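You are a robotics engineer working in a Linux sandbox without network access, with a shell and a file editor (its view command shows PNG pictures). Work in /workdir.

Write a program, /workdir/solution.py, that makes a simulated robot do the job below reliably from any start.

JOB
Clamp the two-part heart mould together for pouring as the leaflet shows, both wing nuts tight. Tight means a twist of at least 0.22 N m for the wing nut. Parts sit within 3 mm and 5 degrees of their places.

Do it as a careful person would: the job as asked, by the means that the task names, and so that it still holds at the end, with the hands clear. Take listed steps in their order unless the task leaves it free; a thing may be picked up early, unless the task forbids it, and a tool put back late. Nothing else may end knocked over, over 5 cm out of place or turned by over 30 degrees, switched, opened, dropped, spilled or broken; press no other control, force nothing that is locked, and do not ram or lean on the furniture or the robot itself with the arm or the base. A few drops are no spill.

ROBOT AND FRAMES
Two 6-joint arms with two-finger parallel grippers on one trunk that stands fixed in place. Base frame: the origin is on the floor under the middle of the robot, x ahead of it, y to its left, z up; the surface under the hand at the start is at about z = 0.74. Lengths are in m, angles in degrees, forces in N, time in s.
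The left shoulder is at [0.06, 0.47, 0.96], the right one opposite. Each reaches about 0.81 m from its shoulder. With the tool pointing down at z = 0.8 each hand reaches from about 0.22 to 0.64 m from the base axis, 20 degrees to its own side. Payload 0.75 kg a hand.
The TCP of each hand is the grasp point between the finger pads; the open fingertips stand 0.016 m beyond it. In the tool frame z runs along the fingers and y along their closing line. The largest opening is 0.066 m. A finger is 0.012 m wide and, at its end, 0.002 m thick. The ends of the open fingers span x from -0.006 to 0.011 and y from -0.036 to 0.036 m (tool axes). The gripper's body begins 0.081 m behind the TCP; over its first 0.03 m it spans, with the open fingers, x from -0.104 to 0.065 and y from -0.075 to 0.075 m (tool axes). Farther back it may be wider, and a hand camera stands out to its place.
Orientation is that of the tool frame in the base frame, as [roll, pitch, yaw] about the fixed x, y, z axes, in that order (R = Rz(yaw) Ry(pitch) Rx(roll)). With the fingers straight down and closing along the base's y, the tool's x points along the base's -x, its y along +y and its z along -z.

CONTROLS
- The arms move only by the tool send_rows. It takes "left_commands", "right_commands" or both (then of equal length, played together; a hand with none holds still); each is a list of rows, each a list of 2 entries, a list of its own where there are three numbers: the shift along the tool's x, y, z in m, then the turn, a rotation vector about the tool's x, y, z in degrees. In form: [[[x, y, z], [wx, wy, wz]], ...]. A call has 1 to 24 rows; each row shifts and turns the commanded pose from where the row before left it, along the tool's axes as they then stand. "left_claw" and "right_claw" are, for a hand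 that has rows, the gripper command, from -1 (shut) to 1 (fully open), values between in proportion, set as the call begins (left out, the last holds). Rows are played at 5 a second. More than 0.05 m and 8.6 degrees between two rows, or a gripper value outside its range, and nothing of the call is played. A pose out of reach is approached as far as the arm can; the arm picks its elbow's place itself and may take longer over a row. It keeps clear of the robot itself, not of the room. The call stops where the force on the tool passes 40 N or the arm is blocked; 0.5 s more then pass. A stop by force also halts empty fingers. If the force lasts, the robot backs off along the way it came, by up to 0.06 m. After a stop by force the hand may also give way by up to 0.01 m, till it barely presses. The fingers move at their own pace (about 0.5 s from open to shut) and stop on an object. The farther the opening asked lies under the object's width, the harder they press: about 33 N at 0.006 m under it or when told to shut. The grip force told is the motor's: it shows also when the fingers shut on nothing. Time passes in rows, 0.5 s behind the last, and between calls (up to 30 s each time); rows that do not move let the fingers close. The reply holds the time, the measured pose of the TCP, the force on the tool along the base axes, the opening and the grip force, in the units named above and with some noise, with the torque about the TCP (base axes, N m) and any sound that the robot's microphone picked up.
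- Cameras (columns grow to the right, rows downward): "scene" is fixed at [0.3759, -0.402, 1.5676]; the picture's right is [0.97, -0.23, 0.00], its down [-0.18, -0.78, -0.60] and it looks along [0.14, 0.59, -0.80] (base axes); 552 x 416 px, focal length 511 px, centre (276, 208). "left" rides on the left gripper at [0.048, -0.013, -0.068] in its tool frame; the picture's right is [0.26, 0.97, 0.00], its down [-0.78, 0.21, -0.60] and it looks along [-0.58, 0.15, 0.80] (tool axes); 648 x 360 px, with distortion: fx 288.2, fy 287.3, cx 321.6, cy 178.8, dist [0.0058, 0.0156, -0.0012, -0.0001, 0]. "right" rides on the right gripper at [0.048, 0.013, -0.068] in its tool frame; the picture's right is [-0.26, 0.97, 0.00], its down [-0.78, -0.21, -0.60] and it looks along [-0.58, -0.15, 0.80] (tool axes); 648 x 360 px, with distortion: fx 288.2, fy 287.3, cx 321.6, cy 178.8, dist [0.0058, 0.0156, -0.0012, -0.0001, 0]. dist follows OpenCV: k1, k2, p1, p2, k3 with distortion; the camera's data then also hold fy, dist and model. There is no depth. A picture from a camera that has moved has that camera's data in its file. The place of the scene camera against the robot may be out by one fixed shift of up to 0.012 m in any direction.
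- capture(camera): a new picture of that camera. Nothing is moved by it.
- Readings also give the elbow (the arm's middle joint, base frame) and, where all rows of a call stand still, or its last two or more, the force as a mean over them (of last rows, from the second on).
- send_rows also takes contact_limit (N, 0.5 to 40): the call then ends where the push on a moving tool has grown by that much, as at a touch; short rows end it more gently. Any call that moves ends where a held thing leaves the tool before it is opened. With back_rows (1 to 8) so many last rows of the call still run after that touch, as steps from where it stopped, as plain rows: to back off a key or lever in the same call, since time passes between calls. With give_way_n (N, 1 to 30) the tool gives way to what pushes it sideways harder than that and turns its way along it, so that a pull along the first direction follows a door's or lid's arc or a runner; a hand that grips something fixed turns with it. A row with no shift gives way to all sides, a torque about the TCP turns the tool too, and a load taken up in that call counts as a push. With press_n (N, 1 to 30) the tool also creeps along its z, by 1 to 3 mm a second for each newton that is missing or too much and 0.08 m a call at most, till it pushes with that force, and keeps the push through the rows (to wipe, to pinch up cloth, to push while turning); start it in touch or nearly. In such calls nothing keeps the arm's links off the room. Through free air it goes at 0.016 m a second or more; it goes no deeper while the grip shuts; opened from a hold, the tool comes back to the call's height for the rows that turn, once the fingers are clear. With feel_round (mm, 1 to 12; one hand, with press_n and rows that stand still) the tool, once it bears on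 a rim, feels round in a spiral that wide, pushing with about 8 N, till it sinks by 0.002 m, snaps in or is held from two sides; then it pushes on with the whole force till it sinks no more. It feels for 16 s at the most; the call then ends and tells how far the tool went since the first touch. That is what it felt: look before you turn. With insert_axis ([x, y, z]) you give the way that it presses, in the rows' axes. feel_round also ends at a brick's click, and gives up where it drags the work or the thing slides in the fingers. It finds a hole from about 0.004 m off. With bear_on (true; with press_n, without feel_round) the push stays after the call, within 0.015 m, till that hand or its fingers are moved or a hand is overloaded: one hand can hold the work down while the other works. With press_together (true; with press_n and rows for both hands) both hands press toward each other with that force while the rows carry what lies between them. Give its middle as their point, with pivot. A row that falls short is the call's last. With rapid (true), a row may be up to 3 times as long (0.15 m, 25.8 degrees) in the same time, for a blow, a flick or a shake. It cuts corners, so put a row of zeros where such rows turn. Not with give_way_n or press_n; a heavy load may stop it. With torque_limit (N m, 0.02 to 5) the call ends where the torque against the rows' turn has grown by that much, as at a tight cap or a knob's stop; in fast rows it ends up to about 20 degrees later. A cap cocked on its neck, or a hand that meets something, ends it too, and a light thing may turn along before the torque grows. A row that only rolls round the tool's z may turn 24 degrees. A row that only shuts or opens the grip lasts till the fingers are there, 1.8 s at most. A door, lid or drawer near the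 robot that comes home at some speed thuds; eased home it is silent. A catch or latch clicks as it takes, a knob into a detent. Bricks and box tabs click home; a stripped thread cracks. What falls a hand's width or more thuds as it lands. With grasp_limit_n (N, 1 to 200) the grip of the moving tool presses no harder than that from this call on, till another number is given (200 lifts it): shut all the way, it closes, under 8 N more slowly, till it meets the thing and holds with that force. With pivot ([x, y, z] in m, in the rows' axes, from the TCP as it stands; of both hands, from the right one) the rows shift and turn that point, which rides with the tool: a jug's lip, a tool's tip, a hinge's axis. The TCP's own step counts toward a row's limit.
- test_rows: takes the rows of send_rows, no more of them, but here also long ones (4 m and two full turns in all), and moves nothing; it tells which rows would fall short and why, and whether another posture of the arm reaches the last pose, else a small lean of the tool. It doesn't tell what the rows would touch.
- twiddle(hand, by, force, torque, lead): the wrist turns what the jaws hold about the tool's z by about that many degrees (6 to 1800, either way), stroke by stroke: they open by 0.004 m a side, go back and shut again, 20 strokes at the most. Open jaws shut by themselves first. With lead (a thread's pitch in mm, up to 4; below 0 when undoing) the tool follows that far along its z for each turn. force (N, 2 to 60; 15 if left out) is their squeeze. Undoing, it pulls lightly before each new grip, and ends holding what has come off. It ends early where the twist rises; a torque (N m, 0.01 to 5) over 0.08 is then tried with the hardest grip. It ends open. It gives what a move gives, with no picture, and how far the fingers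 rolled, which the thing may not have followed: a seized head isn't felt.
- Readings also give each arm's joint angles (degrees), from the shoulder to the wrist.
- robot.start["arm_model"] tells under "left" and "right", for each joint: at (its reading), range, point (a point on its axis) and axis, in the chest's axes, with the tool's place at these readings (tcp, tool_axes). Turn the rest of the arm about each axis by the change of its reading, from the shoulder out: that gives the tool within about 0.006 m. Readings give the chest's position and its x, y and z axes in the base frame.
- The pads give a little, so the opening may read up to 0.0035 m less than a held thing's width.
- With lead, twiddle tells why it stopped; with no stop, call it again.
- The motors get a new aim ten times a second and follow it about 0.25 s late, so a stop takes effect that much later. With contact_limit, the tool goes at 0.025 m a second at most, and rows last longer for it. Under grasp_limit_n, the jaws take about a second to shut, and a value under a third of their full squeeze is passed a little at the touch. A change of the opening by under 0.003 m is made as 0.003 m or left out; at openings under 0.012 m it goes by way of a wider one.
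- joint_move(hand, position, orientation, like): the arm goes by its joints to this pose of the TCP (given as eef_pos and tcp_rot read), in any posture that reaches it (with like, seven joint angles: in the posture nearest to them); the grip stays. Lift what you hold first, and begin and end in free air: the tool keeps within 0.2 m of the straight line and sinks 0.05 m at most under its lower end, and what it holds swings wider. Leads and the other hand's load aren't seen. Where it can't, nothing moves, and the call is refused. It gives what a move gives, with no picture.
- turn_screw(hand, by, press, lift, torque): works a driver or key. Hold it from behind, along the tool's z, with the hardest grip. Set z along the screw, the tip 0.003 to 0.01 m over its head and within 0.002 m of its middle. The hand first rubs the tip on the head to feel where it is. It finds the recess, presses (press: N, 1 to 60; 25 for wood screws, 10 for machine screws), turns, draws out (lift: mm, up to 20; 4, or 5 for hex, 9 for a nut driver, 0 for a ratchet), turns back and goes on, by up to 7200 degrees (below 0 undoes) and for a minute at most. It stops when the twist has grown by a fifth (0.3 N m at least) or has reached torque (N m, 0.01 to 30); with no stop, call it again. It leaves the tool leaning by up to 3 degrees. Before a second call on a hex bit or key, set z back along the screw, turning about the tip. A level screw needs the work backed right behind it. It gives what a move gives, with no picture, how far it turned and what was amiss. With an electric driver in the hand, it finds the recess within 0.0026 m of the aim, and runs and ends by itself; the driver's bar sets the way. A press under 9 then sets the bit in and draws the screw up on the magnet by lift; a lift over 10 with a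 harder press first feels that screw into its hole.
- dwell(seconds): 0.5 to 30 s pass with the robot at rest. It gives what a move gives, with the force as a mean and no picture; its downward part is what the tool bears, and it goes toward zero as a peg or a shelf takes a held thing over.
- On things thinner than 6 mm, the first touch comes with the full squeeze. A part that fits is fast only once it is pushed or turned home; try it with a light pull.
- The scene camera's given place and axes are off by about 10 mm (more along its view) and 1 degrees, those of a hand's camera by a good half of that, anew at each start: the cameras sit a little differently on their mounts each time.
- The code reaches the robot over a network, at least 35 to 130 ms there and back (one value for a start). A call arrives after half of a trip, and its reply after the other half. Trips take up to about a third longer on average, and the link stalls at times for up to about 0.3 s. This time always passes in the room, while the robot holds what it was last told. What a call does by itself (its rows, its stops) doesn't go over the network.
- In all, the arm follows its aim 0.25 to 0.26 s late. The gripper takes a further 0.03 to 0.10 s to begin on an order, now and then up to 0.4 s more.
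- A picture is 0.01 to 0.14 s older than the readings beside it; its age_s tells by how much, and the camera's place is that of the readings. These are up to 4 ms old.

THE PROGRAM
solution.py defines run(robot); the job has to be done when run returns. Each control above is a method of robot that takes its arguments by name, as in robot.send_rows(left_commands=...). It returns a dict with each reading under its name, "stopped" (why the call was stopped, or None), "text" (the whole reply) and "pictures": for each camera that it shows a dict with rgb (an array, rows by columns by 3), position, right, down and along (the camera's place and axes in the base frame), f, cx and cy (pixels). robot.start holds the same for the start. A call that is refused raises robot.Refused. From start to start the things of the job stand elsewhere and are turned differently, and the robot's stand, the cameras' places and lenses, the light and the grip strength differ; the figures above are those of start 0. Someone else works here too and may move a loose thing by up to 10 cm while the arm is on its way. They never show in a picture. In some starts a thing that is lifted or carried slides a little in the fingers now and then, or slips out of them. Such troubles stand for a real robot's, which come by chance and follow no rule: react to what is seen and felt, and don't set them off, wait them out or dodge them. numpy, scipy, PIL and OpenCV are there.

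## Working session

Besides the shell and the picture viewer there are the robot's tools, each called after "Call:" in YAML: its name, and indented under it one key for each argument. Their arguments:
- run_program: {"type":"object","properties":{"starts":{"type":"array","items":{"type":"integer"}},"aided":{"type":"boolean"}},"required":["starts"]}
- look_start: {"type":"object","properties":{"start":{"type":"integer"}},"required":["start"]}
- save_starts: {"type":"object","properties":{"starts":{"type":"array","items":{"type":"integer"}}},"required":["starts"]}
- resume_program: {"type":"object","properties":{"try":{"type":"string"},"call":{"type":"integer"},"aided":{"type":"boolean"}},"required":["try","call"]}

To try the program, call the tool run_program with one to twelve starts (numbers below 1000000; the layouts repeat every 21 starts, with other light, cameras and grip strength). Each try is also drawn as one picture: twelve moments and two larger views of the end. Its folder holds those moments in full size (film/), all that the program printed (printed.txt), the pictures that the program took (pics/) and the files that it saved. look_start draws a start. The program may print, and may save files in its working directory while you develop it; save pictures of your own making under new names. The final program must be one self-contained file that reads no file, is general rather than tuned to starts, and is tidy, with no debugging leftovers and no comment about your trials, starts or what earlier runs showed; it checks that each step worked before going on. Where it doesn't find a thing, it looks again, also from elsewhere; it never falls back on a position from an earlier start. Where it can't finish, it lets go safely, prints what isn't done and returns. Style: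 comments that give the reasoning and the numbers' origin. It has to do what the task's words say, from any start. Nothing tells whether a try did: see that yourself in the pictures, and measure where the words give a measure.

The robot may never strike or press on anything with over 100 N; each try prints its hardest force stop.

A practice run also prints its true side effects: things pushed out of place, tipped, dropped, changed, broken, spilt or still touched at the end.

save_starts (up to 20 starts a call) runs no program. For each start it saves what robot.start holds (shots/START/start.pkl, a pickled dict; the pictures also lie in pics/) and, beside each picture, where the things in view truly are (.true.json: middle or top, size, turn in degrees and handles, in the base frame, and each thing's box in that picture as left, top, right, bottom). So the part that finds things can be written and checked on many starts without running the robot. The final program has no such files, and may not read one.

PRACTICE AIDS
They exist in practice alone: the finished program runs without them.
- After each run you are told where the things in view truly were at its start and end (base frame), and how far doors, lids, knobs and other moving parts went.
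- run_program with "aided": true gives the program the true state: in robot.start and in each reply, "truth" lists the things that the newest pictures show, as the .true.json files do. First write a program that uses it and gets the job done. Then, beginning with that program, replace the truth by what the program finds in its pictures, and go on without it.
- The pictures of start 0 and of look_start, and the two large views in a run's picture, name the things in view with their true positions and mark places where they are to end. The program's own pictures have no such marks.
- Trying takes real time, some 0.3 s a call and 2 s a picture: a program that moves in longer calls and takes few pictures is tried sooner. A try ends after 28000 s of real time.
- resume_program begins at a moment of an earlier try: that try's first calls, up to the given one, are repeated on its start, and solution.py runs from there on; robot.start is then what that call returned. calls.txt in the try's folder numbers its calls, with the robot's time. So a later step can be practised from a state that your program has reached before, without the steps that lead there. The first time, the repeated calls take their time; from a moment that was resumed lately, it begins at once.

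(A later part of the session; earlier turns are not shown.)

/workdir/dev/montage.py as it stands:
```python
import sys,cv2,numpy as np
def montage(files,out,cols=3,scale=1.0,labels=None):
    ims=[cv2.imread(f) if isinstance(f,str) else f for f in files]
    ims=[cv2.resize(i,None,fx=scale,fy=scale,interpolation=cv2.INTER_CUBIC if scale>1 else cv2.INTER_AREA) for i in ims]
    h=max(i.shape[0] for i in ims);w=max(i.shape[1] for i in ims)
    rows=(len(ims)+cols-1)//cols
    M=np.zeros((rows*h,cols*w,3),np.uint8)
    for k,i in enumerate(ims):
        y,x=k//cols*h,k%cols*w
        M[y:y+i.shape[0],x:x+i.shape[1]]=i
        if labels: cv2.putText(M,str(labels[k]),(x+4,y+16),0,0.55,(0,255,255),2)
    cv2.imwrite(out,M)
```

```bash
cd /workdir/dev; cat src/d_world.py
```

```text
# ---------------------------------------------------------------- what is known of the world

class Seat:
    """A part's place: on which other part, where on it (mm), from what height it is guided, and with how much play."""

    def __init__(self, layer, host, x, z, entry, play, length=0):
        self.layer, self.host, self.pose = layer, host, shift(x * MM, 0, z * MM)
        self.entry, self.play, self.length = entry * MM, play, length * MM


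SEATS = {
    "pink": Seat(0, "base", 0, 12, 5, 0.5, 59),
    "pin 1": Seat(0, "pink", -PIN_HOLE, 3, 11, 0.2), "pin 2": Seat(0, "pink", PIN_HOLE, 3, 11, 0.2),
    "blue": Seat(1, "pink", 0, 20, 17, 0.4, PIN_HOLE),
    "bar": Seat(2, "base", 0, 50, 19, 0.5, STUD),
    # A loose nut sinks nearly 4 mm onto its stud, until the threads meet.
    "nut 1": Seat(3, "base", -STUD, 65.35, 4, 0.2), "nut 2": Seat(3, "base", STUD, 65.35, 4, 0.2),
    "funnel": Seat(4, "blue", 0, 10.2, 16, 0.4)}
BAR_TOP, PITCH = 58 * MM, 1.25 * MM


def spread(mm, degrees):
    """Variances of a shift and a turn, from their deviations (one or three numbers each)."""
    return np.r_[np.broadcast_to(mm, 3) * MM, rad(np.broadcast_to(degrees, 3))] ** 2


def kind_of(name):
    return name.split()[0]


def shape_of(name):
    return SHAPES[kind_of(name)]


def resting(kind, tilt, height=0.0):
    """A part tilted about its x, with its middle over the origin and its lowest point at a height."""
    shape, T = SHAPES[kind], turn(0, rad(tilt))
    return shift(0, -(T[1, :3] @ shape.middle), height - apply(T, shape.corners)[:, 2].min()) @ T


# The ways in which a part can lie: as it is used, on its side, or upside down.
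RESTS = {kind: [resting(kind, tilt) for tilt in tilts] for kind, tilts in dict(
    base=[0], pink=[0], blue=[0], bar=[0], block=[0], pin=[0, 90], nut=[90, 0, 117, 180], funnel=[0, 65, 180]).items()}
AREA = dict(base=17500e-6, pink=6600e-6, blue=6600e-6, bar=8200e-6, block=7500e-6, pin=160e-6, nut=350e-6, funnel=1800e-6)  # from above
LOOK_ALIKE = dict(tan=["brown"], brown=["tan", "orange"], orange=["brown"], brass=["orange"])
ROUND, SOFT, SLABS = ("pin", "funnel"), ("pink", "blue"), ("base", "pink", "blue", "bar", "block")
PINS, NUTS = ("pin 1", "pin 2"), ("nut 1", "nut 2")
THINGS = ("base", "pink", "blue", "bar", "block", "funnel") + PINS + NUTS + ("rest",)
WORK_AREA = np.array([[0.16, -0.52], [0.80, 0.60]])
CELL, MAP_CORNER, MAP_SIZE = 0.002, np.array([0.0, -0.7]), (480, 700)  # maps of the table: rows along x, columns along y
PADS = np.array([3.2, 0, 11]) * MM  # where a held part sits in the tool's frame

# The readings are off by a constant of each joint, a misplaced shoulder and a misplaced camera.
# What those don't explain (SLACK) changes as the arm moves. All are deviations measured over many postures.
JOINT_ERROR = rad([0.5, 0.3, 0.35, 1.8, 1.5, 2.5]) ** 2
SHOULDER_ERROR, MOUNT_ERROR, SLACK = spread([4, 3, 2], 0.3), spread(6, 0.45), spread(0.35, 0.13)
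ON_TABLE, SHOVED = spread([40, 40, 0.2], [0.15, 0.15, 15]), spread([6, 6, 0.3], [0.3, 0.3, 7])
LEANING = spread([0, 0, 5], [6, 6, 0])
SLIPPED, ASKEW, SPUN = spread([3, 0.2, 3], [0.5, 7, 0.5]), spread(3, 5), spread(0, [0, 0, 25])
# How well the pads fix a thing, in the tool's axes. Round edges fix it less well than flat sides.
GRIPPED = {None: spread([1, 0.15, 0.4], [0.4, 1, 0.25]), "pin": spread([0.4, 0.1, 0.4], [0.5, 2.5, 0.5]),
           "nut": spread([0.8, 0.6, 0.8], [4, 5, 4]), "funnel": spread([1, 0.2, 0.6], [1, 2.5, 1])}


class World:
    """One Kalman filter over the errors of both arms and the poses of all things.

    Each node has a pose in its parent's frame (the table, a hand or another thing) and six errors.
    A sighting of a known thing thus also corrects the arm that carries the camera.
    """

    def __init__(self, shoulders, mounts):
        names = [f"{hand}{part}" for hand in HANDS for part in (" shoulder", " joints", "", " camera")] + list(THINGS)
        self.slot = {name: slice(6 * k, 6 * k + 6) for k, name in enumerate(names)}
        self.P = np.zeros((6 * len(names),) * 2)
        self.parent, self.pose = {}, {}
        self.q, self.offsets = {h: np.zeros(6) for h in HANDS}, {h: np.zeros(6) for h in HANDS}
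        self.opening, self.table_colour = dict.fromkeys(HANDS, 0.066), dict.fromkeys(HANDS)
        self.calibrated = []
        self.watched = None  # the thing being worked on, which is likelier than the others to have moved
        self.doubted = []  # (kind, place) where a closer look has not shown a thing; twice rules the place out
        self.shunned = []  # (hand, joint angles) of postures that have led to trouble
        self.misses, self.last = dict.fromkeys(THINGS, 0), {}  # pictures that lacked a thing; where a lost one was
        self.views, self.bare, self.clutter = [], np.zeros(MAP_SIZE, bool), np.zeros(MAP_SIZE, np.float32)
        for hand in HANDS:
            self.put(hand + " shoulder", None, shoulders[hand], SHOULDER_ERROR)
            self.put(hand + " joints", hand + " shoulder", np.eye(4), JOINT_ERROR)
            self.put(hand, hand + " joints", np.eye(4), SLACK)
            self.put(hand + " camera", hand, mounts[hand], MOUNT_ERROR)

    def put(self, name, parent, pose, variances):
        self.parent[name], self.pose[name] = parent, pose
        self.P[self.slot[name]] = self.P[:, self.slot[name]] = 0
        self.loosen(name, variances)

    def disturbance(self, name, variances):
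        """Covariance of a shift and a turn.

        A held thing turns about the pads. As a nut turns, it rolls on the table, or sinks on its stud.
        """
        A, variances = np.eye(6), variances * np.ones(6)
        if name in THINGS and self.parent[name] in HANDS:
            A[:3, 3:] = np.cross(np.eye(3), self.pose[name][:3, 3] - PADS).T
        A[2, 5] += self.on_stud(name) * PITCH / (2 * np.pi)
        roll = np.r_[0, 0, 0, self.pose[name][:2, 2], 0] * (name in NUTS and self.parent[name] is None)
        return A * variances @ A.T + 4 * variances[5] * np.outer(roll, roll)

    def loosen(self, name, variances):
        self.P[self.slot[name], self.slot[name]] += self.disturbance(name, variances)

    def forget(self, name):
        """What sits on a forgotten thing comes back with it."""
        self.last[name], self.misses[name] = self.where(name), 0
        del self.parent[name], self.pose[name]

    def knows(self, name):
        return name is None or name in self.pose and self.knows(self.parent[name])

    def things(self):
        return [name for name in THINGS if self.knows(name)]

    def held(self, hand):
        return next((name for name in THINGS if self.parent.get(name) == hand), None)

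    def on_stud(self, name):
        return name in NUTS and self.parent.get(name) == "base"

    def shape(self, name):
        """The silicone halves give by 2 mm in a grip."""
        return shape_of(name).squeezed(53.9 * MM) if name in SOFT and self.parent[name] in HANDS else shape_of(name)

    def locate(self, name):
        """Pose in the base frame, and how the errors move it (as a twist about the frame's origin)."""
        if name is None:
            return np.eye(4), np.zeros((6, len(self.P)))
        T, J = self.locate(self.parent[name])
        if name.endswith("joints"):
            hand = name.split()[0]
            q = self.q[hand] + self.offsets[hand]
            tool, shoulder = T @ forward(q), T[:3, 3]
            arm = T @ turn(2, q[0])
            elbow, wrist = arm @ turn(1, q[1] + KNEE) @ shift(z=UPPER), tool @ shift(z=-HAND) @ turn(2, -q[5])
            axes = np.array([arm[:3, 2], arm[:3, 1], arm[:3, 1], (arm @ turn(1, q[1] + q[2]))[:3, 2], wrist[:3, 1], wrist[:3, 2]])
            J[:, self.slot[name]] = np.c_[np.cross([shoulder, shoulder, elbow[:3, 3]] + [wrist[:3, 3]] * 3, axes), axes].T
            return tool, J
        R, T = T[:3, :3], T @ self.pose[name]
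        J[:, self.slot[name]] = np.block([[R, np.cross(T[:3, 3], R.T).T], [np.zeros((3, 3)), R]])
        return T, J

    def where(self, name):
        return self.locate(name)[0]

    def relative(self, viewer, name):
        """A node's pose in another's frame, and how the errors nudge it."""
        (A, JA), (B, JB) = self.locate(viewer), self.locate(name)
        J = JB - JA
        return inv(A) @ B, np.vstack([A[:3, :3].T @ (J[:3] + np.cross(J[3:].T, B[:3, 3]).T), A[:3, :3].T @ J[3:]])

    def attach(self, name, parent):
        """Let a thing move with another parent from now on, where it is."""
        pose, J = self.relative(parent, name)
        F = np.eye(len(self.P))
        F[self.slot[name]] = J
        self.P, self.parent[name], self.pose[name] = F @ self.P @ F.T, parent, pose

    def clamp(self, name, hand):
        """The shut pads have centred a thing between them and turned it flush with them. A nut's wing tips stick as they are."""
        self.attach(name, hand)
        R = self.pose[name][:3, :3]
        across = {"nut": np.eye(3)[1], **dict.fromkeys(ROUND, [0, 1, 0] - R[1, 2] * R[:, 2])}.get(kind_of(name), R[:, 1])
        axis = np.cross(across / np.linalg.norm(across), [0, np.sign(across[1]), 0])
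        flush = twist(np.r_[PADS, axis / np.sinc(np.arcsin(np.linalg.norm(axis)) / np.pi)]) @ shift(*-PADS) @ self.pose[name]
        flush[1, 3] = 0
        index = np.arange(len(self.P))[self.slot[name]][[1, 3, 5]]
        self.pose[name], self.P[index], self.P[:, index] = flush, 0, 0
        self.loosen(name, GRIPPED.get(kind_of(name), GRIPPED[None]))

    def moved(self, hand, q):
        keep, slot = np.exp(-np.linalg.norm(q - self.q[hand]) / 0.4), self.slot[hand]
        self.q[hand], self.pose[hand] = q, twist(untwist(self.pose[hand]) * keep)
        self.P[slot] *= keep
        self.P[:, slot] *= keep
        self.loosen(hand, SLACK * (1 - keep**2))

    def joints_for(self, hand, tool):
        """The joint readings at which the tool truly has these poses, and the wrist's reach there."""
        q, reach = inverse(inv(self.pose[hand + " shoulder"]) @ tool @ inv(self.pose[hand]))
        return q - self.offsets[hand], reach

    def tool_at(self, hand, q):
        return self.pose[hand + " shoulder"] @ forward(q + self.offsets[hand]) @ self.pose[hand]

    def fuse(self, camera, name, sighting, floor):
        """Iterated Kalman update. `floor` is the error of a sighting that no number of edges averages out."""
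        soften = np.linalg.inv(np.eye(6) + sighting.information @ floor)
        information, pull = soften @ sighting.information, soften @ sighting.pull
        poses, offsets, x = dict(self.pose), dict(self.offsets), np.zeros(len(self.P))
        for _ in range(3):
            pose, J = self.relative(camera, name)
            gain = self.P @ J.T @ np.linalg.inv(np.eye(6) + information @ J @ self.P @ J.T)
            x = gain @ (pull + information @ (difference(sighting.pose, pose) + J @ x))
            self.pose = {n: nudged(T, x[self.slot[n]]) for n, T in poses.items()}
            self.offsets = {h: offsets[h] + x[self.slot[h + " joints"]] for h in HANDS}
        self.P -= gain @ information @ J @ self.P
        self.P = (self.P + self.P.T) / 2

    # ------------------------------------------------------------ looking

    def see(self, hand, data, survey=False):
        """Update everything that a picture shows and search it for what is missing. Gives the names of what it shows."""
        picture, camera = Picture(data, self.table_colour[hand]), hand + " camera"
        self.table_colour[hand] = picture.table_colour
        self.picture, picture.sightings = picture, {}  #D
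        if not self.held(hand):
            self.calibrate(picture, hand)
        picture.hide_fingers(inv(self.pose[camera]), self.opening[hand])
        shown = [name for name in self.things() if shape_of(name).colour and self.knows(name) and self.follow(picture, camera, name)]
        shown += [name for name in THINGS[:-1] if name not in self.pose and self.discover(picture, camera, name)]
        if survey:
            self.views.append((hand, self.q[hand], picture))
            picture.keep_only("table")
        return shown

    def chart(self):
        """Map the unknown things: wherever the survey's pictures show neither bare table nor a known thing."""
        in_view = np.zeros(MAP_SIZE, bool)
        for hand, q, picture in self.views:
            eye, bare = inv(self.tool_at(hand, q) @ self.pose[hand + " camera"]), (picture.colours["table"] > 0.5).astype(np.uint8)
            known = np.zeros_like(bare)
            for name in self.things():
                for V, _ in shape_of(name).pieces:
                    picture.paint(known, apply(eye @ self.where(name), V), 1)
            cells = np.moveaxis(np.indices(MAP_SIZE), 0, -1) * CELL + MAP_CORNER
            points = apply(eye, np.dstack([cells, np.full(MAP_SIZE, TABLE)]))
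            pixels = picture.project(points)
            seen = (picture.sample(picture.clear, pixels) > 0.99) & (points[..., 2] > 0)
            self.bare |= seen & (picture.sample(bare | cv2.dilate(known, np.ones((7, 7))), pixels) > 0)
            in_view |= seen
        # Specks of paint are no obstacle. The rest is taken as 40 mm high at its edge, and as steep as the leaflet.
        taken = cv2.morphologyEx((~self.bare).astype(np.uint8), cv2.MORPH_OPEN, np.ones((5, 5)))
        inside = cv2.distanceTransform(taken, cv2.DIST_L2, 5) * CELL
        in_view[:round(0.22 / CELL)] = False
        self.clutter = (taken * np.minimum(0.04 + 1.8 * inside * in_view, 0.28)).astype(np.float32)
        self.clutter[:round(0.18 / CELL)] = 0.1  # the robot's own platform

    def sight(self, picture, camera, name, shape, extra=0.0):
        """The best fit of a node within what is known of its pose, widened by `extra` variances of its own."""
        expected, J = self.relative(camera, name)
        own, pixel = J[:, self.slot[name]], np.linalg.norm(expected[:3, 3]) / picture.f[0]
        floor = np.diag(spread(0.2 * pixel / MM, 0.12))
        doubt = J @ self.P @ J.T + own @ self.disturbance(name, extra) @ own.T + floor
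        others = self.neighbours(camera, name) if name in THINGS else ()
        root = np.linalg.cholesky(doubt)
        blur = (np.linalg.norm(root[:3]) + shape.radius * np.linalg.norm(root[3:])) / pixel / 3
        start, rng = expected, np.random.default_rng(0)
        while blur > 0.8:  # narrow the search down, from blurred colour maps to sharp ones
            tries = nudged(start, np.vstack([np.zeros(6), rng.normal(size=(500, 6)) @ root.T]))
            start = tries[outline_scores(picture, shape, tries, np.clip(round(blur), 1, 6), others).argmax()]
            root, blur = root / 3, blur / 3
        sighting = Sighting(picture, shape, expected, doubt, others, start)
        sighting.floor = floor
        return sighting

    def neighbours(self, camera, name):
        """The things that may hide a part of this one."""
        eye, out = inv(self.where(camera)), []
        middle = apply(eye @ self.where(name), shape_of(name).middle[None])[0]
        for other in self.things():
            if other != name and shape_of(other).colour:
                T = eye @ self.where(other)
                centre = apply(T, shape_of(other).middle[None])[0]
                nearest = middle * np.clip(centre @ middle / (middle @ middle), 0, 1)
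                if np.linalg.norm(centre - nearest) < shape_of(name).radius + shape_of(other).radius:
                    out.append((self.shape(other), T))
        return out

    def calibrate(self, picture, hand):
        """The fingers in the picture tell where the camera sits on the hand."""
        case = hand, round(self.opening[hand], 2)
        if self.calibrated.count(case) >= 3:  # more pictures at one opening would tell nothing new
            return
        sighting = self.sight(picture, hand + " camera", hand, finger_edges(self.opening[hand]))
        if sighting.support > 0.7 and sighting.surprise < 40:
            self.calibrated.append(case)
            self.fuse(hand + " camera", hand, sighting, sighting.floor)

    def follow(self, picture, camera, name):
        shape, parent, watched = self.shape(name), self.parent[name], name == self.watched
        middle = apply(self.relative(camera, name)[0], shape.middle[None])[0]
        margin = (shape.radius + 0.02) / max(middle[2], 0.01) * picture.f
        if middle[2] < 0.03 or (np.abs(picture.project(middle) - picture.centre) > picture.centre + margin).any():
            return False
        sighting = other = self.sight(picture, camera, name, shape)
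        if sighting.support < (0.9 if watched else 0.6) or sighting.surprise > 30:
            # Beside the place where it is expected, try one that a push or a slip may have left it in.
            upset = SLIPPED if parent in HANDS else SPUN if self.on_stud(name) else ASKEW if parent else SHOVED
            other = self.sight(picture, camera, name, shape, upset)
            better = other.hits > (1.12 if watched else 1.4) * sighting.hits + 6 or sighting.surprise > 30
            if better and other.trusted() and (watched or other.support > 0.75 and other.in_view > 0.5):
                sighting = other
                self.loosen(name, upset)
                note("  upset", name)  #D
        picture.sightings[name] = sighting  #D
        if sighting.trusted():
            if watched or sighting.support > 0.6:
                self.fuse(camera, name, sighting, sighting.floor)
            self.misses[name] = 0
        elif parent is None and sighting.count > 30 and sighting.in_view > 0.35 and max(sighting.support, other.support) < 0.3:
            self.misses[name] += 1
            if self.misses[name] == 2:
                self.forget(name)
        return sighting.trusted()

    def perches(self, name):
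        """The free places on other things where this one fits: (that thing, pose on it, variances)."""
        places, snug = [], spread([0.5, 0.5, 0.3], 1)
        if name in PINS:  # the holes at either end of the block
            places += [("block", shift(x * MM, 0, 8 * MM), snug) for x in (-45, -5, 5, 45)]
        if name in NUTS and name in self.last:  # anywhere along its stud
            places += [("base", SEATS[name].pose @ shift(z=z * MM) @ turn(2, rad(yaw)), spread([0.4, 0.4, 1.5], [4 * (z > 0)] * 2 + [9]))
                       for z, yaw in grid([3, 0, -3, -6], np.arange(0, 180, 20))]
        elif name in SEATS and name in self.last:
            places += [(SEATS[name].host, SEATS[name].pose, snug)]
        taken = [self.where(other)[:3, 3] for other in self.things() if kind_of(other) == kind_of(name)]
        return [(host, pose, variances) for host, pose, variances in places
                if self.knows(host) and all(np.linalg.norm((self.where(host) @ pose)[:3, 3] - p) > 0.02 for p in taken)]

    def patches(self, picture, camera, colour):
        """Size in pixels and line of sight of each patch of a colour that no known thing explains."""
        eye, mask = self.where(camera), (picture.colours[colour] * picture.clear > 0.55).astype(np.uint8)
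        for other in self.things():
            if shape_of(other).colour in (colour, *LOOK_ALIKE.get(colour, ())):
                for V, _ in shape_of(other).pieces:
                    picture.paint(mask, apply(inv(eye) @ self.where(other), V), 0)
        _, _, stats, centres = cv2.connectedComponentsWithStats(cv2.morphologyEx(mask, cv2.MORPH_CLOSE, np.ones((3, 3))))
        rays = np.c_[(centres - picture.centre) / picture.f, np.ones(len(centres))] @ eye[:3, :3].T
        return [(area, ray) for area, ray in zip(stats[1:, cv2.CC_STAT_AREA], rays[1:]) if ray[2] < -0.3 and area > 20]

    def floors(self, name, eye, ray):
        """Heights over the table of what a thing on this line of sight may lie on. Only one that has been moved leaves its own."""
        heights = [12 * MM * (name == "bar")]
        if name in self.last:
            heights += [0.0] * (name == "bar")
            for other in filter(self.knows, SLABS):
                T, V = self.where(other), shape_of(other).pieces[0][0]
                top = apply(T, V)[:, 2].max()
                point = apply(inv(T), (eye + (top - eye[2]) / ray[2] * ray)[None])[0]
                if (np.abs(point[:2]) < V[:, :2].max(0) + 0.01).all():
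                    heights += [top - TABLE] + [top - TABLE - 6 * MM] * (other == "pink")  # in a heart
        return heights

    def lying(self, picture, camera, name):
        """The likeliest ways in which a thing may lie at the unexplained patches of its colour."""
        kind, shape, eye, guesses = kind_of(name), shape_of(name), self.where(camera), []
        for area, ray in self.patches(picture, camera, shape.colour):
            for floor, rest in itertools.product(self.floors(name, eye[:3, 3], ray), RESTS[kind]):
                depth = (TABLE + floor + apply(rest, shape.middle[None])[0, 2] - eye[2, 3]) / ray[2]
                place, pixel = (eye[:3, 3] + depth * ray)[:2], depth / picture.f[0]
                if (not 0.3 < area * pixel**2 / AREA[kind] < 2.5 or (place < WORK_AREA[0]).any() or (place > WORK_AREA[1]).any()
                        or sum(k == kind and np.linalg.norm(place - p) < 0.02 for k, p in self.doubted) > 1):
                    continue
                blur, upright = np.clip(round(AREA[kind] ** 0.5 / pixel / 13), 1, 6), rest[2, 2] ** 2 > 0.99
                places = place + grid(*[[0, -1, 1, -2, 2, -3, 3]] * 2) * 1.3 * blur * pixel
                for yaw in [0] if upright and kind in ROUND else np.arange(0, 180 if upright else 360, 7.5 if upright else 15):
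                    poses = on_table(*places.T, rad(yaw)) @ raised(rest, floor)
                    scores = outline_scores(picture, shape, inv(eye) @ poses, blur, against=None if floor else "table")
                    guesses.append((scores.max() * (1 if rest is RESTS[kind][0] else 0.85), floor, poses[scores.argmax()]))
        # What has fallen onto something may lean on it.
        return [(None, pose, ON_TABLE / [64, 64, 1, 1, 1, 9] + LEANING * (name in self.last and (floor > 0 or name == "bar")))
                for score, floor, pose in sorted(guesses, key=lambda guess: -guess[0])[:4] if score > 0.2]

    def discover(self, picture, camera, name):
        best, shape = None, shape_of(name)
        for parent, pose, variances in self.perches(name) + self.lying(picture, camera, name):
            if name in SLABS and name in self.last and (self.where(parent) @ pose)[:3, 0] @ self.last[name][:3, 0] < 0:
                pose = pose @ HALF_TURN  # so that what sits on it stays at the same end
            self.put(name, parent, pose, variances)
            sighting = self.sight(picture, camera, name, shape)
            del self.parent[name], self.pose[name]
            usual = parent or abs(pose[2, 2] - RESTS[kind_of(name)][0][2, 2]) < 0.1
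            score = sighting.support * sighting.in_view**0.5 + 0.05 * bool(parent) - 0.12 * (not usual)
            if sighting.trusted() and sighting.in_view > (0.35 if parent else 0.7) and score > (best[0] if best else 0.55):
                best = score, sighting, parent, pose, variances
        if best is None or best[2] and best[1].support < (0.6 if name in NUTS else 0.72):
            return False
        _, sighting, parent, pose, variances = best
        self.put(name, parent, pose, variances if parent else np.maximum(variances, ON_TABLE))
        self.fuse(camera, name, sighting, sighting.floor)
        picture.sightings[name] = sighting  #D
        if name == "bar" and name not in self.last:
            self.put("rest", name, shift(z=-12 * MM), spread(0.1, 0.1))
            self.attach("rest", None)
        return True
```

```bash
cd /workdir/dev; for s in 0 5 9 12 18 20; do echo "## $s"; grep -E "=====|TROUBLE|STOP|REFUSED|left |placed\?|route|END|upset|Error|station|destination.*False|TEXT" ../runs/034_start$s/out.txt | grep -v "  see" | grep -v "left the tool" | cut -c1-130; done
```

```text
## 0
   0 ===== survey t=0 real=0
  20 ===== pink t=23.4 real=29
  20 route pink left 0.1 False [ 3.  0. 24.] 0.0
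  29 TROUBLE pink does not show
  34 route pink left 0.1 False [ 3.  0. 24.] 0.0
  56   upset pink
  70 left 1.7 proud 1.6
  76 placed? pink True [ 0.11 -0.59  0.18  0.14 -0.34  0.03]
  76 ===== pin 1 t=76.4 real=105
  76 route pin 1 right 8.0 False [ 5.  0. 39.] 10.0
  97 destination [ 0.33 -0.    0.74] False
 111 route pin 1 left 0.4 False [-1. -0. 40.] 10.0
 116 TROUBLE pin 1 does not show
 122 route pin 1 left 0.4 False [ 4.  0. 39.] 5.0
 126 TROUBLE pin 1 does not show
 132 route pin 1 left 0.4 False [ 4.  0. 39.] 5.0
 136 TROUBLE pin 1 does not show
 142 route pin 1 left 0.4 False [ 4.  0. 39.] 5.0
 146 TROUBLE pin 1 does not show
 152 route pin 1 left 0.4 False [ 4.  0. 39.] 5.0
 156   upset pin 1
 159 TROUBLE pin 1 does not show
 165   upset pin 1
 165 route pin 1 left 0.4 False [ 4.  0. 39.] 5.0
 169 TROUBLE pin 1 does not show
 169 END t=172.4 real=230
## 5
   0 ===== survey t=0 real=0
  20 ===== pink t=24.0 real=35
  20 route pink left 4.2 False [ 5.  0. 24.] 5.0
  58 left 1.7 proud 1.9
  64 placed? pink True [-0.41 -0.55  0.29  0.09  0.29 -0.08]
  64 ===== pin 1 t=66.7 real=93
  64 route pin 1 right 1.1 False [-0. -0. 40.] 15.0
  85   upset pin 1
  99 left -0.9 proud -1.2
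 105 placed? pin 1 True [ 0.02  0.02  0.01 -0.05  0.03  0.  ]
 105 ===== pin 2 t=104.2 real=148
 105 route pin 2 right 1.7 False [ 1. -0. 40.] 20.0
 138 left -0.4 proud -0.2
 144 placed? pin 2 True [ 0.08  0.03  0.06 -0.09  0.16  0.  ]
 144 ===== blue t=137.3 real=203
 144 route blue left 4.9 False [ 3.  0. 22.] 0.0
 161 destination [0.28 0.09 0.74] False
 174 route blue right 1.8 False [-1.  0. 24.] 15.0
 182 TROUBLE blue does not show
 188 route blue right 1.8 False [-1.  0. 24.] 15.0
 195 TROUBLE blue does not show
 201 route blue right 1.8 False [-1.  0. 24.] 15.0
 208 TROUBLE blue does not show
 214 route blue right 1.8 False [-1.  0. 24.] 15.0
 221 TROUBLE blue does not show
 227 route blue right 1.9 False [-3.  0. 24.] 20.0
 234 TROUBLE blue does not show
 240 route blue right 1.9 False [-3.  0. 24.] 20.0
 247 TROUBLE blue does not show
 253 route blue right 1.9 False [-3.  0. 24.] 20.0
 260 TROUBLE blue does not show
 260 END t=271.1 real=374
## 9
   0 ===== survey t=0 real=0
  20 ===== pink t=23.5 real=28
  20 route pink left 3.5 False [ 3.  0. 24.] 0.0
  35 destination [0.33 0.04 0.74] False
  49 route pink right 0.5 False [ 6.  0. 24.] 10.0
  86 left 1.3 proud 1.5
  92 placed? pink True [-0.46 -0.58  0.21  0.06 -0.09 -0.03]
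  92 ===== pin 1 t=93.1 real=131
  92 route pin 1 right 2.5 False [ 7.  0. 38.] 20.0
  96   upset pin 1
 117   upset pin 1
 140 left 2.9 proud 3.0
 153   upset pin 1
 153 placed? pin 1 False [-4.52  3.88 -1.5  -4.49 -4.29  1.63]
 153 route pin 1 right 0.1 False [-3. -0. 40.] 0.0
 169 TROUBLE missed pin 1
 175 route pin 1 right 0.0 False [-3. -0. 40.] 0.0
 179   upset pin 1
 182 TROUBLE pin 1 does not show
 188   upset pin 1
 188 route pin 1 right 0.1 False [-2. -0. 40.] 5.0
 192   upset pin 1
 192 TROUBLE pin 1 has moved
 198   upset pin 1
 198 route pin 1 right 0.5 False [ 4.  0. 39.] 5.0
 202   upset pin 1
 218   upset pin 1
 245   upset pin 1
 245 left 9.4 proud 8.4
 277   upset pin 1
 277 left 5.2 proud 4.9
 299 left 2.2 proud 2.4
 305   upset pin 1
 305 placed? pin 1 False [-0.58  3.67 -0.47 -0.41 -0.61  0.12]
 305 route pin 1 right 0.0 False [-3. -0. 40.] 0.0
 308   upset pin 1
 311   upset pin 1
 311 TROUBLE pin 1 has moved
 324   upset pin 1
 324 route pin 1 right 0.2 False [-2. -0. 40.] 5.0
 328   upset pin 1
 328 TROUBLE pin 1 has moved
 334   upset pin 1
 334 route pin 1 right 0.4 False [-2. -0. 40.] 5.0
 341 TROUBLE pin 1 has moved
 347 route pin 1 right 1.0 False [-1. -0. 40.] 10.0
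 354   upset pin 1
 395   upset pin 1
 395 left 2.7 proud 3.3
 401 placed? pin 1 True [ 0.11  0.06 -0.   -0.15  0.27  0.02]
 401 ===== pin 2 t=382.5 real=542
 401 route pin 2 right 4.2 False [ 3. -0. 40.] 30.0
 439 left 0.4 proud 0.5
 445 placed? pin 2 True [ 0.18 -0.04 -0.01  0.09  0.41  0.  ]
 445 ===== blue t=421.1 real=597
 445 route blue left 3.7 False [ 7.  0. 22.] 15.0
 461 destination [ 0.28 -0.    0.74] False
 462 REFUSED it found no way there; nothing moved [-20.9   46.28  63.46   6.11  55.85 151.63] {'hand': 'left', 'position': [0.2920
 479 route blue right 0.0 False [ 3.  0. 22.] 0.0
 530   upset blue
 530 left 7.2 proud 9.9
 561   upset blue
 561 left 1.3 proud 1.9
 567 placed? blue True [-0.23 -0.12  0.04  0.04 -0.08  0.35]
 567 ===== bar t=533.0 real=785
 567 route bar left 5.5 False [ 7.  0. 18.] 15.0
 584 destination [0.3  0.04 0.74] False
 586 TROUBLE bar slipped out
 586 END t=555.9 real=810
## 12
   0 ===== survey t=0 real=0
  20 ===== pink t=23.0 real=31
  20 route pink left 2.2 False [ 9.  0. 23.] 20.0
  54 left 2.0 proud 2.1
  60 placed? pink True [-0.61  0.6   0.22  0.02 -0.   -0.08]
  60 ===== pin 1 t=62.0 real=85
  60 route pin 1 right 2.2 False [ 1. -0. 40.] 20.0
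  98 left 0.5 proud 0.4
 104 placed? pin 1 True [ 0.02  0.02 -0.03 -0.03  0.06  0.01]
 104 ===== pin 2 t=103.9 real=143
 104 route pin 2 right 1.0 False [-0. -0. 40.] 15.0
 142 left 0.8 proud 0.4
 152   upset pin 2
 152 placed? pin 2 False [-2.39 -2.81 -0.44 -3.48  3.89 -0.78]
 152 route pin 2 left 0.9 False [ 6.  0. 38.] 15.0
 173   upset pin 2
 198   upset pin 2
 198 left 2.6 proud 2.6
 204   upset pin 2
 204 placed? pin 2 False [-1.58  5.11 -0.08 -6.01 -5.59 -0.78]
 204 route pin 2 right 1.0 False [ 6.  0. 38.] 15.0
 208 TROUBLE pin 2 does not show
 217   upset pin 2
 217 route pin 2 right 1.6 False [-0. -0. 40.] 15.0
 221   upset pin 2
 224 TROUBLE pin 2 does not show
 230 route pin 2 right 1.4 False [-0. -0. 40.] 15.0
 234 TROUBLE pin 2 does not show
 240 route pin 2 right 1.3 False [-0. -0. 40.] 15.0
 244 TROUBLE pin 2 does not show
 250 route pin 2 right 1.4 False [-0. -0. 40.] 15.0
 254 TROUBLE pin 2 does not show
 260   upset pin 2
 260 route pin 2 right 3.4 False [ 4.  0. 39.] 5.0
 264   upset pin 2
 267   upset pin 2
 280 TROUBLE missed pin 2
 286 route pin 2 left inf False [ 3.  0. 40.] 0.0
 286 TROUBLE pin 2 is out of reach
 286 END t=288.9 real=394
## 18
   0 ===== survey t=0 real=0
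  56 ===== pink t=68.1 real=91
  56 route pink left 0.0 False [ 3.  0. 24.] 0.0
  89 left 0.7 proud 1.7
  95 placed? pink True [ 0.12 -0.    0.22  0.09 -0.03  0.07]
  95 ===== pin 1 t=103.2 real=139
  95 route pin 1 right 9.9 False [ 3. -0. 40.] 30.0
 116 destination [0.38 0.09 0.74] False
 131 route pin 1 left 0.0 False [-3. -0. 40.] 0.0
 136 TROUBLE pin 1 does not show
 167 route pin 1 right 8.8 False [ 2. -0. 40.] 25.0
 171   upset pin 1
 171 TROUBLE pin 1 has moved
 177   upset pin 1
 177 route pin 1 right 8.6 False [ 1. -0. 40.] 20.0
 181   upset pin 1
 184 TROUBLE pin 1 does not show
 190   upset pin 1
 190 route pin 1 right 8.7 False [ 2. -0. 40.] 25.0
 194 TROUBLE pin 1 does not show
 200 route pin 1 right 8.7 False [ 2. -0. 40.] 25.0
 204   upset pin 1
 207 TROUBLE pin 1 does not show
 219 TROUBLE pin 1 is not where it was
 245 route pin 1 right 8.9 False [ 2. -0. 40.] 25.0
 249   upset pin 1
 249 TROUBLE pin 1 has moved
 249 END t=279.9 real=373
## 20
   0 ===== survey t=0 real=0
  20 ===== pink t=23.8 real=34
  20 route pink left 0.1 False [ 3.  0. 24.] 0.0
  58 left 1.6 proud 2.2
  64 placed? pink True [ 0.24  0.4   0.18  0.08 -0.29 -0.29]
  64 ===== pin 1 t=63.9 real=98
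  64 route pin 1 right 1.8 False [ 1. -0. 40.] 20.0
 102 left -0.5 proud -0.0
 108 placed? pin 1 True [-0.04 -0.04 -0.04 -0.   -0.08  0.  ]
 108 ===== pin 2 t=103.9 real=152
 108 route pin 2 right 6.5 False [ 9.  0. 36.] 35.0
 130 REFUSED it found no way there; nothing moved [22.78 48.7  66.38 38.09 58.87 90.77] {'hand': 'right', 'position': [0.427255886
 130 REFUSED it found no way there; nothing moved [22.78 48.7  66.38 38.09 58.87 90.77] {'hand': 'right', 'position': [0.507618786
 132 REFUSED it found no way there; nothing moved [ 41.63  51.25  59.56   9.37  50.86 -29.14] {'hand': 'right', 'position': [0.427
 157 left 1.4 proud 0.9
 163 placed? pin 2 True [-0.05  0.15 -0.02 -0.28 -0.11  0.  ]
 163 ===== blue t=155.1 real=236
 163 route blue left 0.1 False [ 5.  0. 23.] 5.0
 201 left 1.1 proud 1.2
 207 placed? blue True [ 0.73 -0.19  0.17  0.12 -0.05 -0.11]
 207 ===== bar t=195.2 real=310
 207 route bar right 16.9 True [-85.   2.  21.] 44.0
 224 destination [ 0.33 -0.07  0.74] False
 241 route bar left 1.6 False [-1.  0. 20.] 15.0
 287   upset bar
 287 left 0.4 proud 0.9
 293 placed? bar True [-0.37  1.05  0.79 -0.09  0.02  0.06]
 293 ===== nut 1 t=279.4 real=473
 293 route nut 1 right 7.7 False [ 0. 10. 21.] 75.0
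 311 destination [ 0.38 -0.23  0.74] False
 325 route nut 1 right 0.4 False [ 0. -1. 26.] 10.0
 356 left 1.4 proud 1.6
 362 placed? nut 1 True [ 0.09  0.11  0.02 -0.07  0.04 79.42]
 362 ===== run 1 t=353.0 real=606
 362 station nut 1 right 0.8 6.0
 432 ===== nut 2 t=486.1 real=885
 432 route nut 2 right 7.1 False [ 0. 11. 18.] 60.0
 448 destination [ 0.29 -0.01  0.74] False
 465 route nut 2 left 0.0 False [ 0.  3. 26.] 0.0
 499 left 1.7 proud 1.8
 505 placed? nut 2 True [  0.01   0.11   0.02   0.    -0.06 -90.02]
 505 ===== run 2 t=568.0 real=1033
 505 station nut 2 left 0.0 0.0
 581 STOP stopped in row 10 (left hand): the torque grew by the amount asked; the commanded pose is now the measured one
 587 ===== tight 1 t=729.2 real=1453
 587 station nut 1 left 1.0 6.0
 605 STOP stopped in row 18 (left hand): the torque grew by the amount asked; the commanded pose is now the measured one
 611 ===== tight 2 t=770.6 real=1539
 611 station nut 2 left 0.0 0.0
 623 STOP stopped in row 10 (left hand): the torque grew by the amount asked; the commanded pose is now the measured one
 629 ===== funnel t=790.4 real=1568
 629 route funnel right 9.5 False [ 8.  0. 49.] 40.0
 649 REFUSED it found no way there; nothing moved [  17.79   54.61   45.03  -17.62   42.9  -154.66] {'hand': 'right', 'position': 
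 649 REFUSED it found no way there; nothing moved [  17.79   54.61   45.03  -17.62   42.9  -154.66] {'hand': 'right', 'position': 
 651 REFUSED it found no way there; nothing moved [ 34.35  49.06  56.71   6.42  39.71 -12.13] {'hand': 'right', 'position': [0.417
 670 left -0.4 proud -1.4
 676 placed? funnel True [-0.35 -0.2  -0.43 -0.07  0.09 -0.01]
 677 END t=844.2 real=1682
```

```bash
cd /workdir/dev; cat src/c_vision.py; cat mo.py rp.py
```

```text
# ---------------------------------------------------------------- pictures

def soft(x, width):
    """0 well under zero, 1 well over it."""
    return np.clip(0.5 + x / (2 * width), 0, 1)


def washed_out(colour, clipped):
    """Overexposure bleaches a colour. So a clipped patch counts as the colour that lies in it or borders on it."""
    _, patches = cv2.connectedComponents(cv2.dilate((clipped > 0.1).astype(np.uint8), np.ones((7, 7))))
    share = np.bincount(patches.ravel(), (colour > 0.5).ravel()) / np.bincount(patches.ravel()).clip(1)
    return np.maximum(colour, clipped * (share[patches] > 0.008))


class Picture:
    """A hand camera's picture without its distortion, with a map of each colour in it."""

    def __init__(self, data, table_colour):
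        self.f, self.centre = np.array([data["f"], data["fy"]]), np.array([data["cx"], data["cy"]])
        K = np.array([[self.f[0], 0, self.centre[0]], [0, self.f[1], self.centre[1]], [0, 0, 1]])
        self.size = data["rgb"].shape[1::-1]
        maps = cv2.initUndistortRectifyMap(K, np.array(data["dist"], float), None, K, self.size, cv2.CV_32FC1)
        rgb = cv2.remap(data["rgb"].astype(np.float32), *maps, cv2.INTER_CUBIC, borderMode=cv2.BORDER_REPLICATE)
        self.rgb = cv2.GaussianBlur(rgb, (0, 0), 0.6)
        self.clear = np.ones(rgb.shape[:2], np.float32)  # 0 where the fingers are
        self.up, self.cache = np.array([data[axis][2] for axis in ("right", "down", "along")]), {}
        # Log ratios to green don't change with shade. The teal table is the reference that takes
        # the light's and the camera's cast out of them.
        smooth = np.maximum(cv2.GaussianBlur(rgb, (0, 0), 0.8), 0) + 4
        red, blue = np.log(smooth[..., 0] / smooth[..., 1]), np.log(smooth[..., 2] / smooth[..., 1])
        bright = smooth.max(2)
        teal = (red < -0.2) & (blue < 0.12) & (blue > -0.25) & (bright > 55)
        if table_colour is None or teal.mean() > 0.3:
            table_colour = [np.median(m[teal]) for m in (red, blue, bright)] if teal.any() else [-0.38, 0, 140]
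        self.table_colour = table_colour
        red, blue, bright = red - table_colour[0] - 0.33, blue - table_colour[1], bright / table_colour[2]
        warm = soft(red + 0.02, 0.08) * soft(-blue - 0.16, 0.06) * soft(-blue - 0.4 * red, 0.08)
        pale = soft(red, 0.08) * soft(-blue - 0.25 * red - 0.02, 0.05)  # a warm colour under gloss
        glare = np.clip(bright - 1.15, 0, 0.5)  # colours pale where a channel saturates
        clipped = soft(smooth - 252, 5)
        is_blue = washed_out(soft(-red - 0.15, 0.05) * soft(blue - 0.11, 0.04), clipped[..., 2] * soft(-red - 0.05, 0.05))
        self.colours = {
            "table": soft(-red - 0.17, 0.06) * soft(blue + 0.3, 0.06) * (1 - is_blue),
            "grey": (soft(red + 0.18, 0.06) * soft(0.13 - red, 0.1) * soft(0.16 - np.abs(blue + 0.03), 0.06)
                     * soft(bright - 0.4, 0.12)),
            "pink": washed_out(soft(red - 0.14, 0.08) * soft(blue + 0.25 * red, 0.08), clipped[..., 0] * soft(blue + 0.08, 0.05)),
            "blue": is_blue,
            "tan": warm * soft(0.27 - red, 0.07),
            "brown": (pale + warm * soft(red - 0.18, 0.06) * soft(blue + 0.65, 0.12)) / 2,
            "brass": soft(red + 0.05, 0.1) * soft(-blue - 0.5, 0.15),
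            "orange": (pale + soft(red - 0.3 + 0.3 * glare, 0.12) * soft(-blue - 0.42 + 0.4 * glare, 0.15)) / 2,
            "dark": soft(0.6 - bright, 0.2) * soft(red + 0.25, 0.08)}

    def project(self, points):
        return points[..., :2] / np.maximum(points[..., 2:], 1e-3) * self.f + self.centre

    def sample(self, image, pixels):
        """The image's values at an array of pixels; zero outside the picture."""
        flat = np.clip(pixels, -99, 9999).astype(np.float32).reshape(-1, 2)
        rows = np.resize(flat, (len(flat) // 512 + 1, 512, 2))
        values = cv2.remap(image, rows, None, cv2.INTER_LINEAR)
        return values.reshape(-1, *image.shape[2:])[:len(flat)].reshape(pixels.shape[:-1] + image.shape[2:])

    def paint(self, image, points, value):
        """Fill the outline of a convex piece, given in the camera's frame."""
        pixels = np.clip(self.project(points), -5000, 5000).astype(np.float32)
        cv2.fillConvexPoly(image, np.round(cv2.convexHull(pixels) * 8).astype(np.int32), value, shift=3)

    def hide_fingers(self, tool, opening):
        self.clear[:] = 1
        for piece, side in itertools.product((FINGER_TIP + FINGER_ROOT, FINGER_SHELF), (-1, 1)):
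            self.paint(self.clear, apply(tool, finger(piece, side, opening) * MM), 0)
        self.clear, self.cache = cv2.erode(self.clear, np.ones((7, 7)), borderValue=0), {}

    def keep_only(self, colour):
        self.colours, self.cache = {colour: self.colours[colour]}, {}

    def blurred(self, colour, blur):
        if (colour, blur) not in self.cache:
            image = self.clear if colour is None else self.colours[colour] * self.clear
            self.cache[colour, blur] = cv2.GaussianBlur(image, (0, 0), 0.6 * blur)
        return self.cache[colour, blur]


def crossed(faces, points, eye, beyond=False):
    """Whether the line of sight to each point (or on past it) runs through a convex piece."""
    way = eye - points
    length = np.linalg.norm(way, axis=1, keepdims=True)
    rate = way / length @ faces[:, :3].T * (-1 if beyond else 1)
    room = -(points @ faces[:, :3].T + faces[:, 3] + 0.3 * MM)
    t = room / np.where(np.abs(rate) < 1e-9, 1e-9, rate)
    return np.where(rate < 0, t, 0).max(1).clip(0) < np.minimum(np.where(rate > 0, t, 1).min(1), length[:, 0])


def bright_edges(a, b, left, right, eye, up):
    """The edges round those faces of a polished piece that mirror the room rather than the table."""
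    view = eye - (a + b) / 2
    view /= np.linalg.norm(view, axis=1, keepdims=True)
    facing = [(normal * view).sum(1) for normal in (left, right)]
    rising = [2 * f * (normal @ up) - view @ up for f, normal in zip(facing, (left, right))]  # the mirrored line of sight
    dull = (facing[1] <= 0) | (rising[1] < 0) & ((left * right).sum(1) < 0.8)
    use = (facing[0] > 0) & (rising[0] > 0) & dull
    return (a[use], b[use]) if use.any() else (a[:1], b[:1])


def contour(shape, pose, picture, others=(), count=220):
    """Points on the edges that a shape shows at a pose in the camera's frame.

    Gives the points (shape's frame), their outward normals in the picture, the kinds of edge and
    which of them are in view. `others` are the (shape, pose) that may stand in front.
    """
    eye = inv(pose)[:3, 3]
    paths = [(V[:-1], V[1:], kind, -1) for V, kind, steep in shape.lines if eye[2] - V[0, 2] >= steep * np.linalg.norm(eye - V.mean(0))]
    for k, (V, kind) in enumerate(shape.pieces):
        if kind == MIRROR:
            paths.append((*bright_edges(*shape.creases[k], eye, picture.up @ pose[:3, :3]), kind, k))
        elif kind is not None:
            hull = cv2.convexHull(picture.project(apply(pose, V)).astype(np.float32), returnPoints=False).ravel()
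            paths.append((V[hull], V[np.roll(hull, 1)], kind, k))
    a, b = (np.vstack([path[end] for path in paths]) for end in (0, 1))
    kinds, owners = (np.repeat([path[column] for path in paths], [len(path[0]) for path in paths]) for column in (2, 3))
    length = np.linalg.norm(b - a, axis=1) + 1e-9
    total = np.cumsum(length)
    step = max(total[-1] / count, 2 * pose[2, 3] / picture.f[0])  # no closer than two pixels
    at = np.arange(step / 2, total[-1], step)
    i = np.searchsorted(total, at)
    tangents = (b - a)[i] / length[i, None]
    points, kinds, owners = b[i] - (total[i] - at)[:, None] * tangents, kinds[i], owners[i]
    own = np.ones(len(points), bool)
    for k, faces in enumerate(shape.faces):
        inner = crossed(faces, points, eye) | (crossed(faces, points, eye, beyond=True) & (kinds != SHEEN))
        own &= ~inner | (owners == k) | (kinds == HOLE)
    points, tangents, kinds = points[own], tangents[own], kinds[own]
    seen = apply(pose, points)
    pixels = picture.project(seen)
    along = picture.project(apply(pose, points + 1e-4 * tangents)) - pixels
    along /= np.linalg.norm(along, axis=1, keepdims=True) + 1e-12
    visible = (picture.sample(picture.clear, pixels) > 0.99) & (seen[:, 2] > 0.02)
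    for other, T in others:
        for faces in other.faces if visible.any() else ():
            visible[visible] = ~crossed(faces, apply(inv(T), seen[visible]), inv(T)[:3, 3])
    return points, np.c_[-along[:, 1], along[:, 0]], kinds, visible


def find_edges(picture, colour, pixels, normals, kinds, reach):
    """Offset along each normal of the best edge of its kind within reach, and whether there is one.

    The colour maps choose the edge; the plain gradient places it, as blur doesn't bias that.
    """
    t = np.arange(-round(2 * reach) - 6, round(2 * reach) + 7) / 2
    line = pixels[:, None] + t[:, None] * normals[:, None]
    side = np.c_[-normals[:, 1], normals[:, 0]][:, None]
    rgb = sum(picture.sample(picture.rgb, line + k * side) for k in (-1, 0, 1)) / 3
    own = picture.sample(picture.colours[colour], line)
    gradient = np.linalg.norm(rgb[:, 6:-4] - rgb[:, 4:-6], axis=2)
    inner, outer = own[:, 2:-10], own[:, 10:-2]
    darker = (rgb[:, 3:-9] - rgb[:, 9:-3]).sum(2) / (rgb[:, 3:-9].sum(2) + 30)
    ends, dims = inner - outer, inner * np.minimum(4 * darker, 1)
    fits = np.choose(kinds[:, None], [ends, dims, 1.0, np.maximum(ends, dims - 0.3)])
    strength = gradient[:, 1:-1]
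    peak = (strength >= gradient[:, :-2]) & (strength > gradient[:, 2:]) & (strength > 7) & (fits > 0.2)
    score = np.where(peak, fits * np.sqrt(strength) * np.exp(-0.7 * (t[6:-6] / reach) ** 2), 0)
    rows, best = np.arange(len(pixels)), score.argmax(1)
    before, at, after = (gradient[rows, best + k] for k in range(3))
    between = 0.25 * (before - after) / np.minimum(before - 2 * at + after, -1e-6)
    found = score[rows, best] > 0
    return np.where(found, t[6:-6][best] + between, 0), found


def nudged(pose, v):
    """The pose shifted and turned about its own origin, in the axes of its parent."""
    R = Rotation.from_rotvec(v[..., 3:]).as_matrix()
    out = np.tile(pose, v.shape[:-1] + (1, 1))
    out[..., :3, :3], out[..., :3, 3] = R @ pose[:3, :3], pose[:3, 3] + v[..., :3]
    return out


def difference(pose, start):
    return np.r_[pose[:3, 3] - start[:3, 3], Rotation.from_matrix(pose[:3, :3] @ start[:3, :3].T).as_rotvec()]


class Sighting:
    """A shape's pose in a picture, fitted to its edges under a prior (expected, spread)."""

    def __init__(self, picture, shape, expected, spread, others=(), start=None, reaches=(3, 2)):
        self.pose = expected if start is None else start
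        self.count = self.hits = self.support = self.in_view = self.surprise = 0
        for reach in reaches:
            points, normals, kinds, visible = contour(shape, self.pose, picture, others)
            if visible.sum() < 8:
                self.count = self.hits = self.support = 0
                return
            points, normals, kinds = points[visible], normals[visible], kinds[visible]
            pixels = picture.project(apply(self.pose, points))
            offset, found = find_edges(picture, shape.colour, pixels, normals, kinds, reach)
            edges = pixels + offset[:, None] * normals
            scale, swell = max(0.3 * reach, 0.5), 0.0
            for _ in range(4):
                seen = apply(self.pose, points)
                error = ((edges - picture.project(seen)) * normals).sum(1)
                slope = normals * picture.f / seen[:, 2:]
                slope = np.c_[slope, -(slope * seen[:, :2]).sum(1) / seen[:, 2]]
                J = np.c_[slope, np.cross(seen - self.pose[:3, 3], slope)]
                # Neighbouring edge points err together, so each counts as if it were good to a pixel.
                weight = found / (1 + ((error - swell) / scale) ** 2) / max(1, scale**2)
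                # Glare or shadow swells all edges alike, by some 0.25 px. That must not pass for depth.
                total, mean = weight.sum() + 0.25**-2, weight @ J
                self.information = J.T @ (J * weight[:, None]) - np.outer(mean, mean) / total
                self.pull = J.T @ (weight * error) - mean * (weight @ error) / total
                off = difference(self.pose, expected)
                goal = spread @ np.linalg.solve(np.eye(6) + self.information @ spread, self.pull + self.information @ off)
                self.pose, self.pull = nudged(expected, goal), self.pull - self.information @ (goal - off)
                error = error - J @ (goal - off)
                swell = weight @ error / total
        match = found * np.exp(-0.5 * ((error - swell) / 0.8) ** 2)
        self.count, self.hits, self.in_view = len(match), match.sum(), visible.mean()
        self.support = self.hits / self.count
        self.surprise = goal @ self.pull
        self.marks = pixels, match  #D

    def trusted(self):
        return self.support > 0.45 and self.hits > 14 and self.surprise < 30


def outline_scores(picture, shape, poses, blur, others=(), against=None):
    """For poses near the first: the share of its outline that has the right colours on both sides."""
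    points, normals, kinds, visible = contour(shape, poses[0], picture, others, count=70)
    use = np.isin(kinds, (OUTLINE, MIRROR)) & (visible if against is None else True)
    if use.sum() < 4:
        return np.zeros(len(poses))
    pixels, across = picture.project(apply(poses, points[use])), normals[use] * 1.3 * blur
    own = picture.blurred(shape.colour, blur)
    outside = picture.sample(picture.blurred(against, blur), pixels + across)
    if against is None:
        outside -= picture.sample(own, pixels + across)
    return (picture.sample(own, pixels - across) * outside).mean(1)
# mo.py run n n ... [run n n ...]   (crop=x0,y0,x1,y1 in 648x360 px)
import sys,cv2,glob
from montage import montage
ims=[];crop=None
for a in sys.argv[1:]:
    if a.startswith('crop='): crop=[int(int(v)*1.5) for v in a[5:].split(',')]
    elif '_' in a: d=glob.glob('/workdir/runs/'+a)[0]
    else:
        im=cv2.imread(f'{d}/v{int(a):04d}.jpg')
        if crop: im=im[crop[1]:crop[3],crop[0]:crop[2]].copy();cv2.putText(im,a,(4,22),0,.8,(255,255,255),2)
        ims.append(im)
w=ims[0].shape[1];cols=2 if len(ims)<=4 and not crop else 3 if len(ims)<=9 and not crop else 4
montage(ims,'/workdir/view/a.png',cols,min(1.5,1600/cols/w))
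# offline replay helpers
from lib import *
import pickle,glob
from montage import montage
np.set_printoptions(precision=2,suppress=True,linewidth=200)
def sees(run): return {s[0]:s for s in pickle.load(open(glob.glob(f'/workdir/runs/{run}')[0]+'/sees.pkl','rb'))}
def load(s):
    n,hand,before,data,truth=s;W=World.__new__(World);W.__dict__=pickle.loads(before);W.views=[];W.shunned=[];W.clutter=np.zeros(MAP_SIZE,np.float32)
    data={**data,'rgb':cv2.imdecode(data['rgb'],1)};return W,hand,data,truth
def picture(W,hand,data):
    p=Picture(data,W.table_colour[hand]);p.hide_fingers(inv(W.pose[hand+' camera']),W.opening[hand]);return p
def overlay(p,items,box=None,sc=3):
    x0,y0,x1,y1=box or (0,0,648,360)
    im=cv2.resize(np.clip(p.rgb[y0:y1,x0:x1,::-1],0,255).astype(np.uint8),None,fx=sc,fy=sc,interpolation=cv2.INTER_CUBIC)
    for shape,T,col in items:
        P,N,K,V=contour(shape,T,p)
        for u in p.project(apply(T,P))[V]: cv2.circle(im,tuple(np.round(((u-[x0,y0]+.5)*sc-.5)*8).astype(int)),8,col,-1,cv2.LINE_AA,3)
    return im
```

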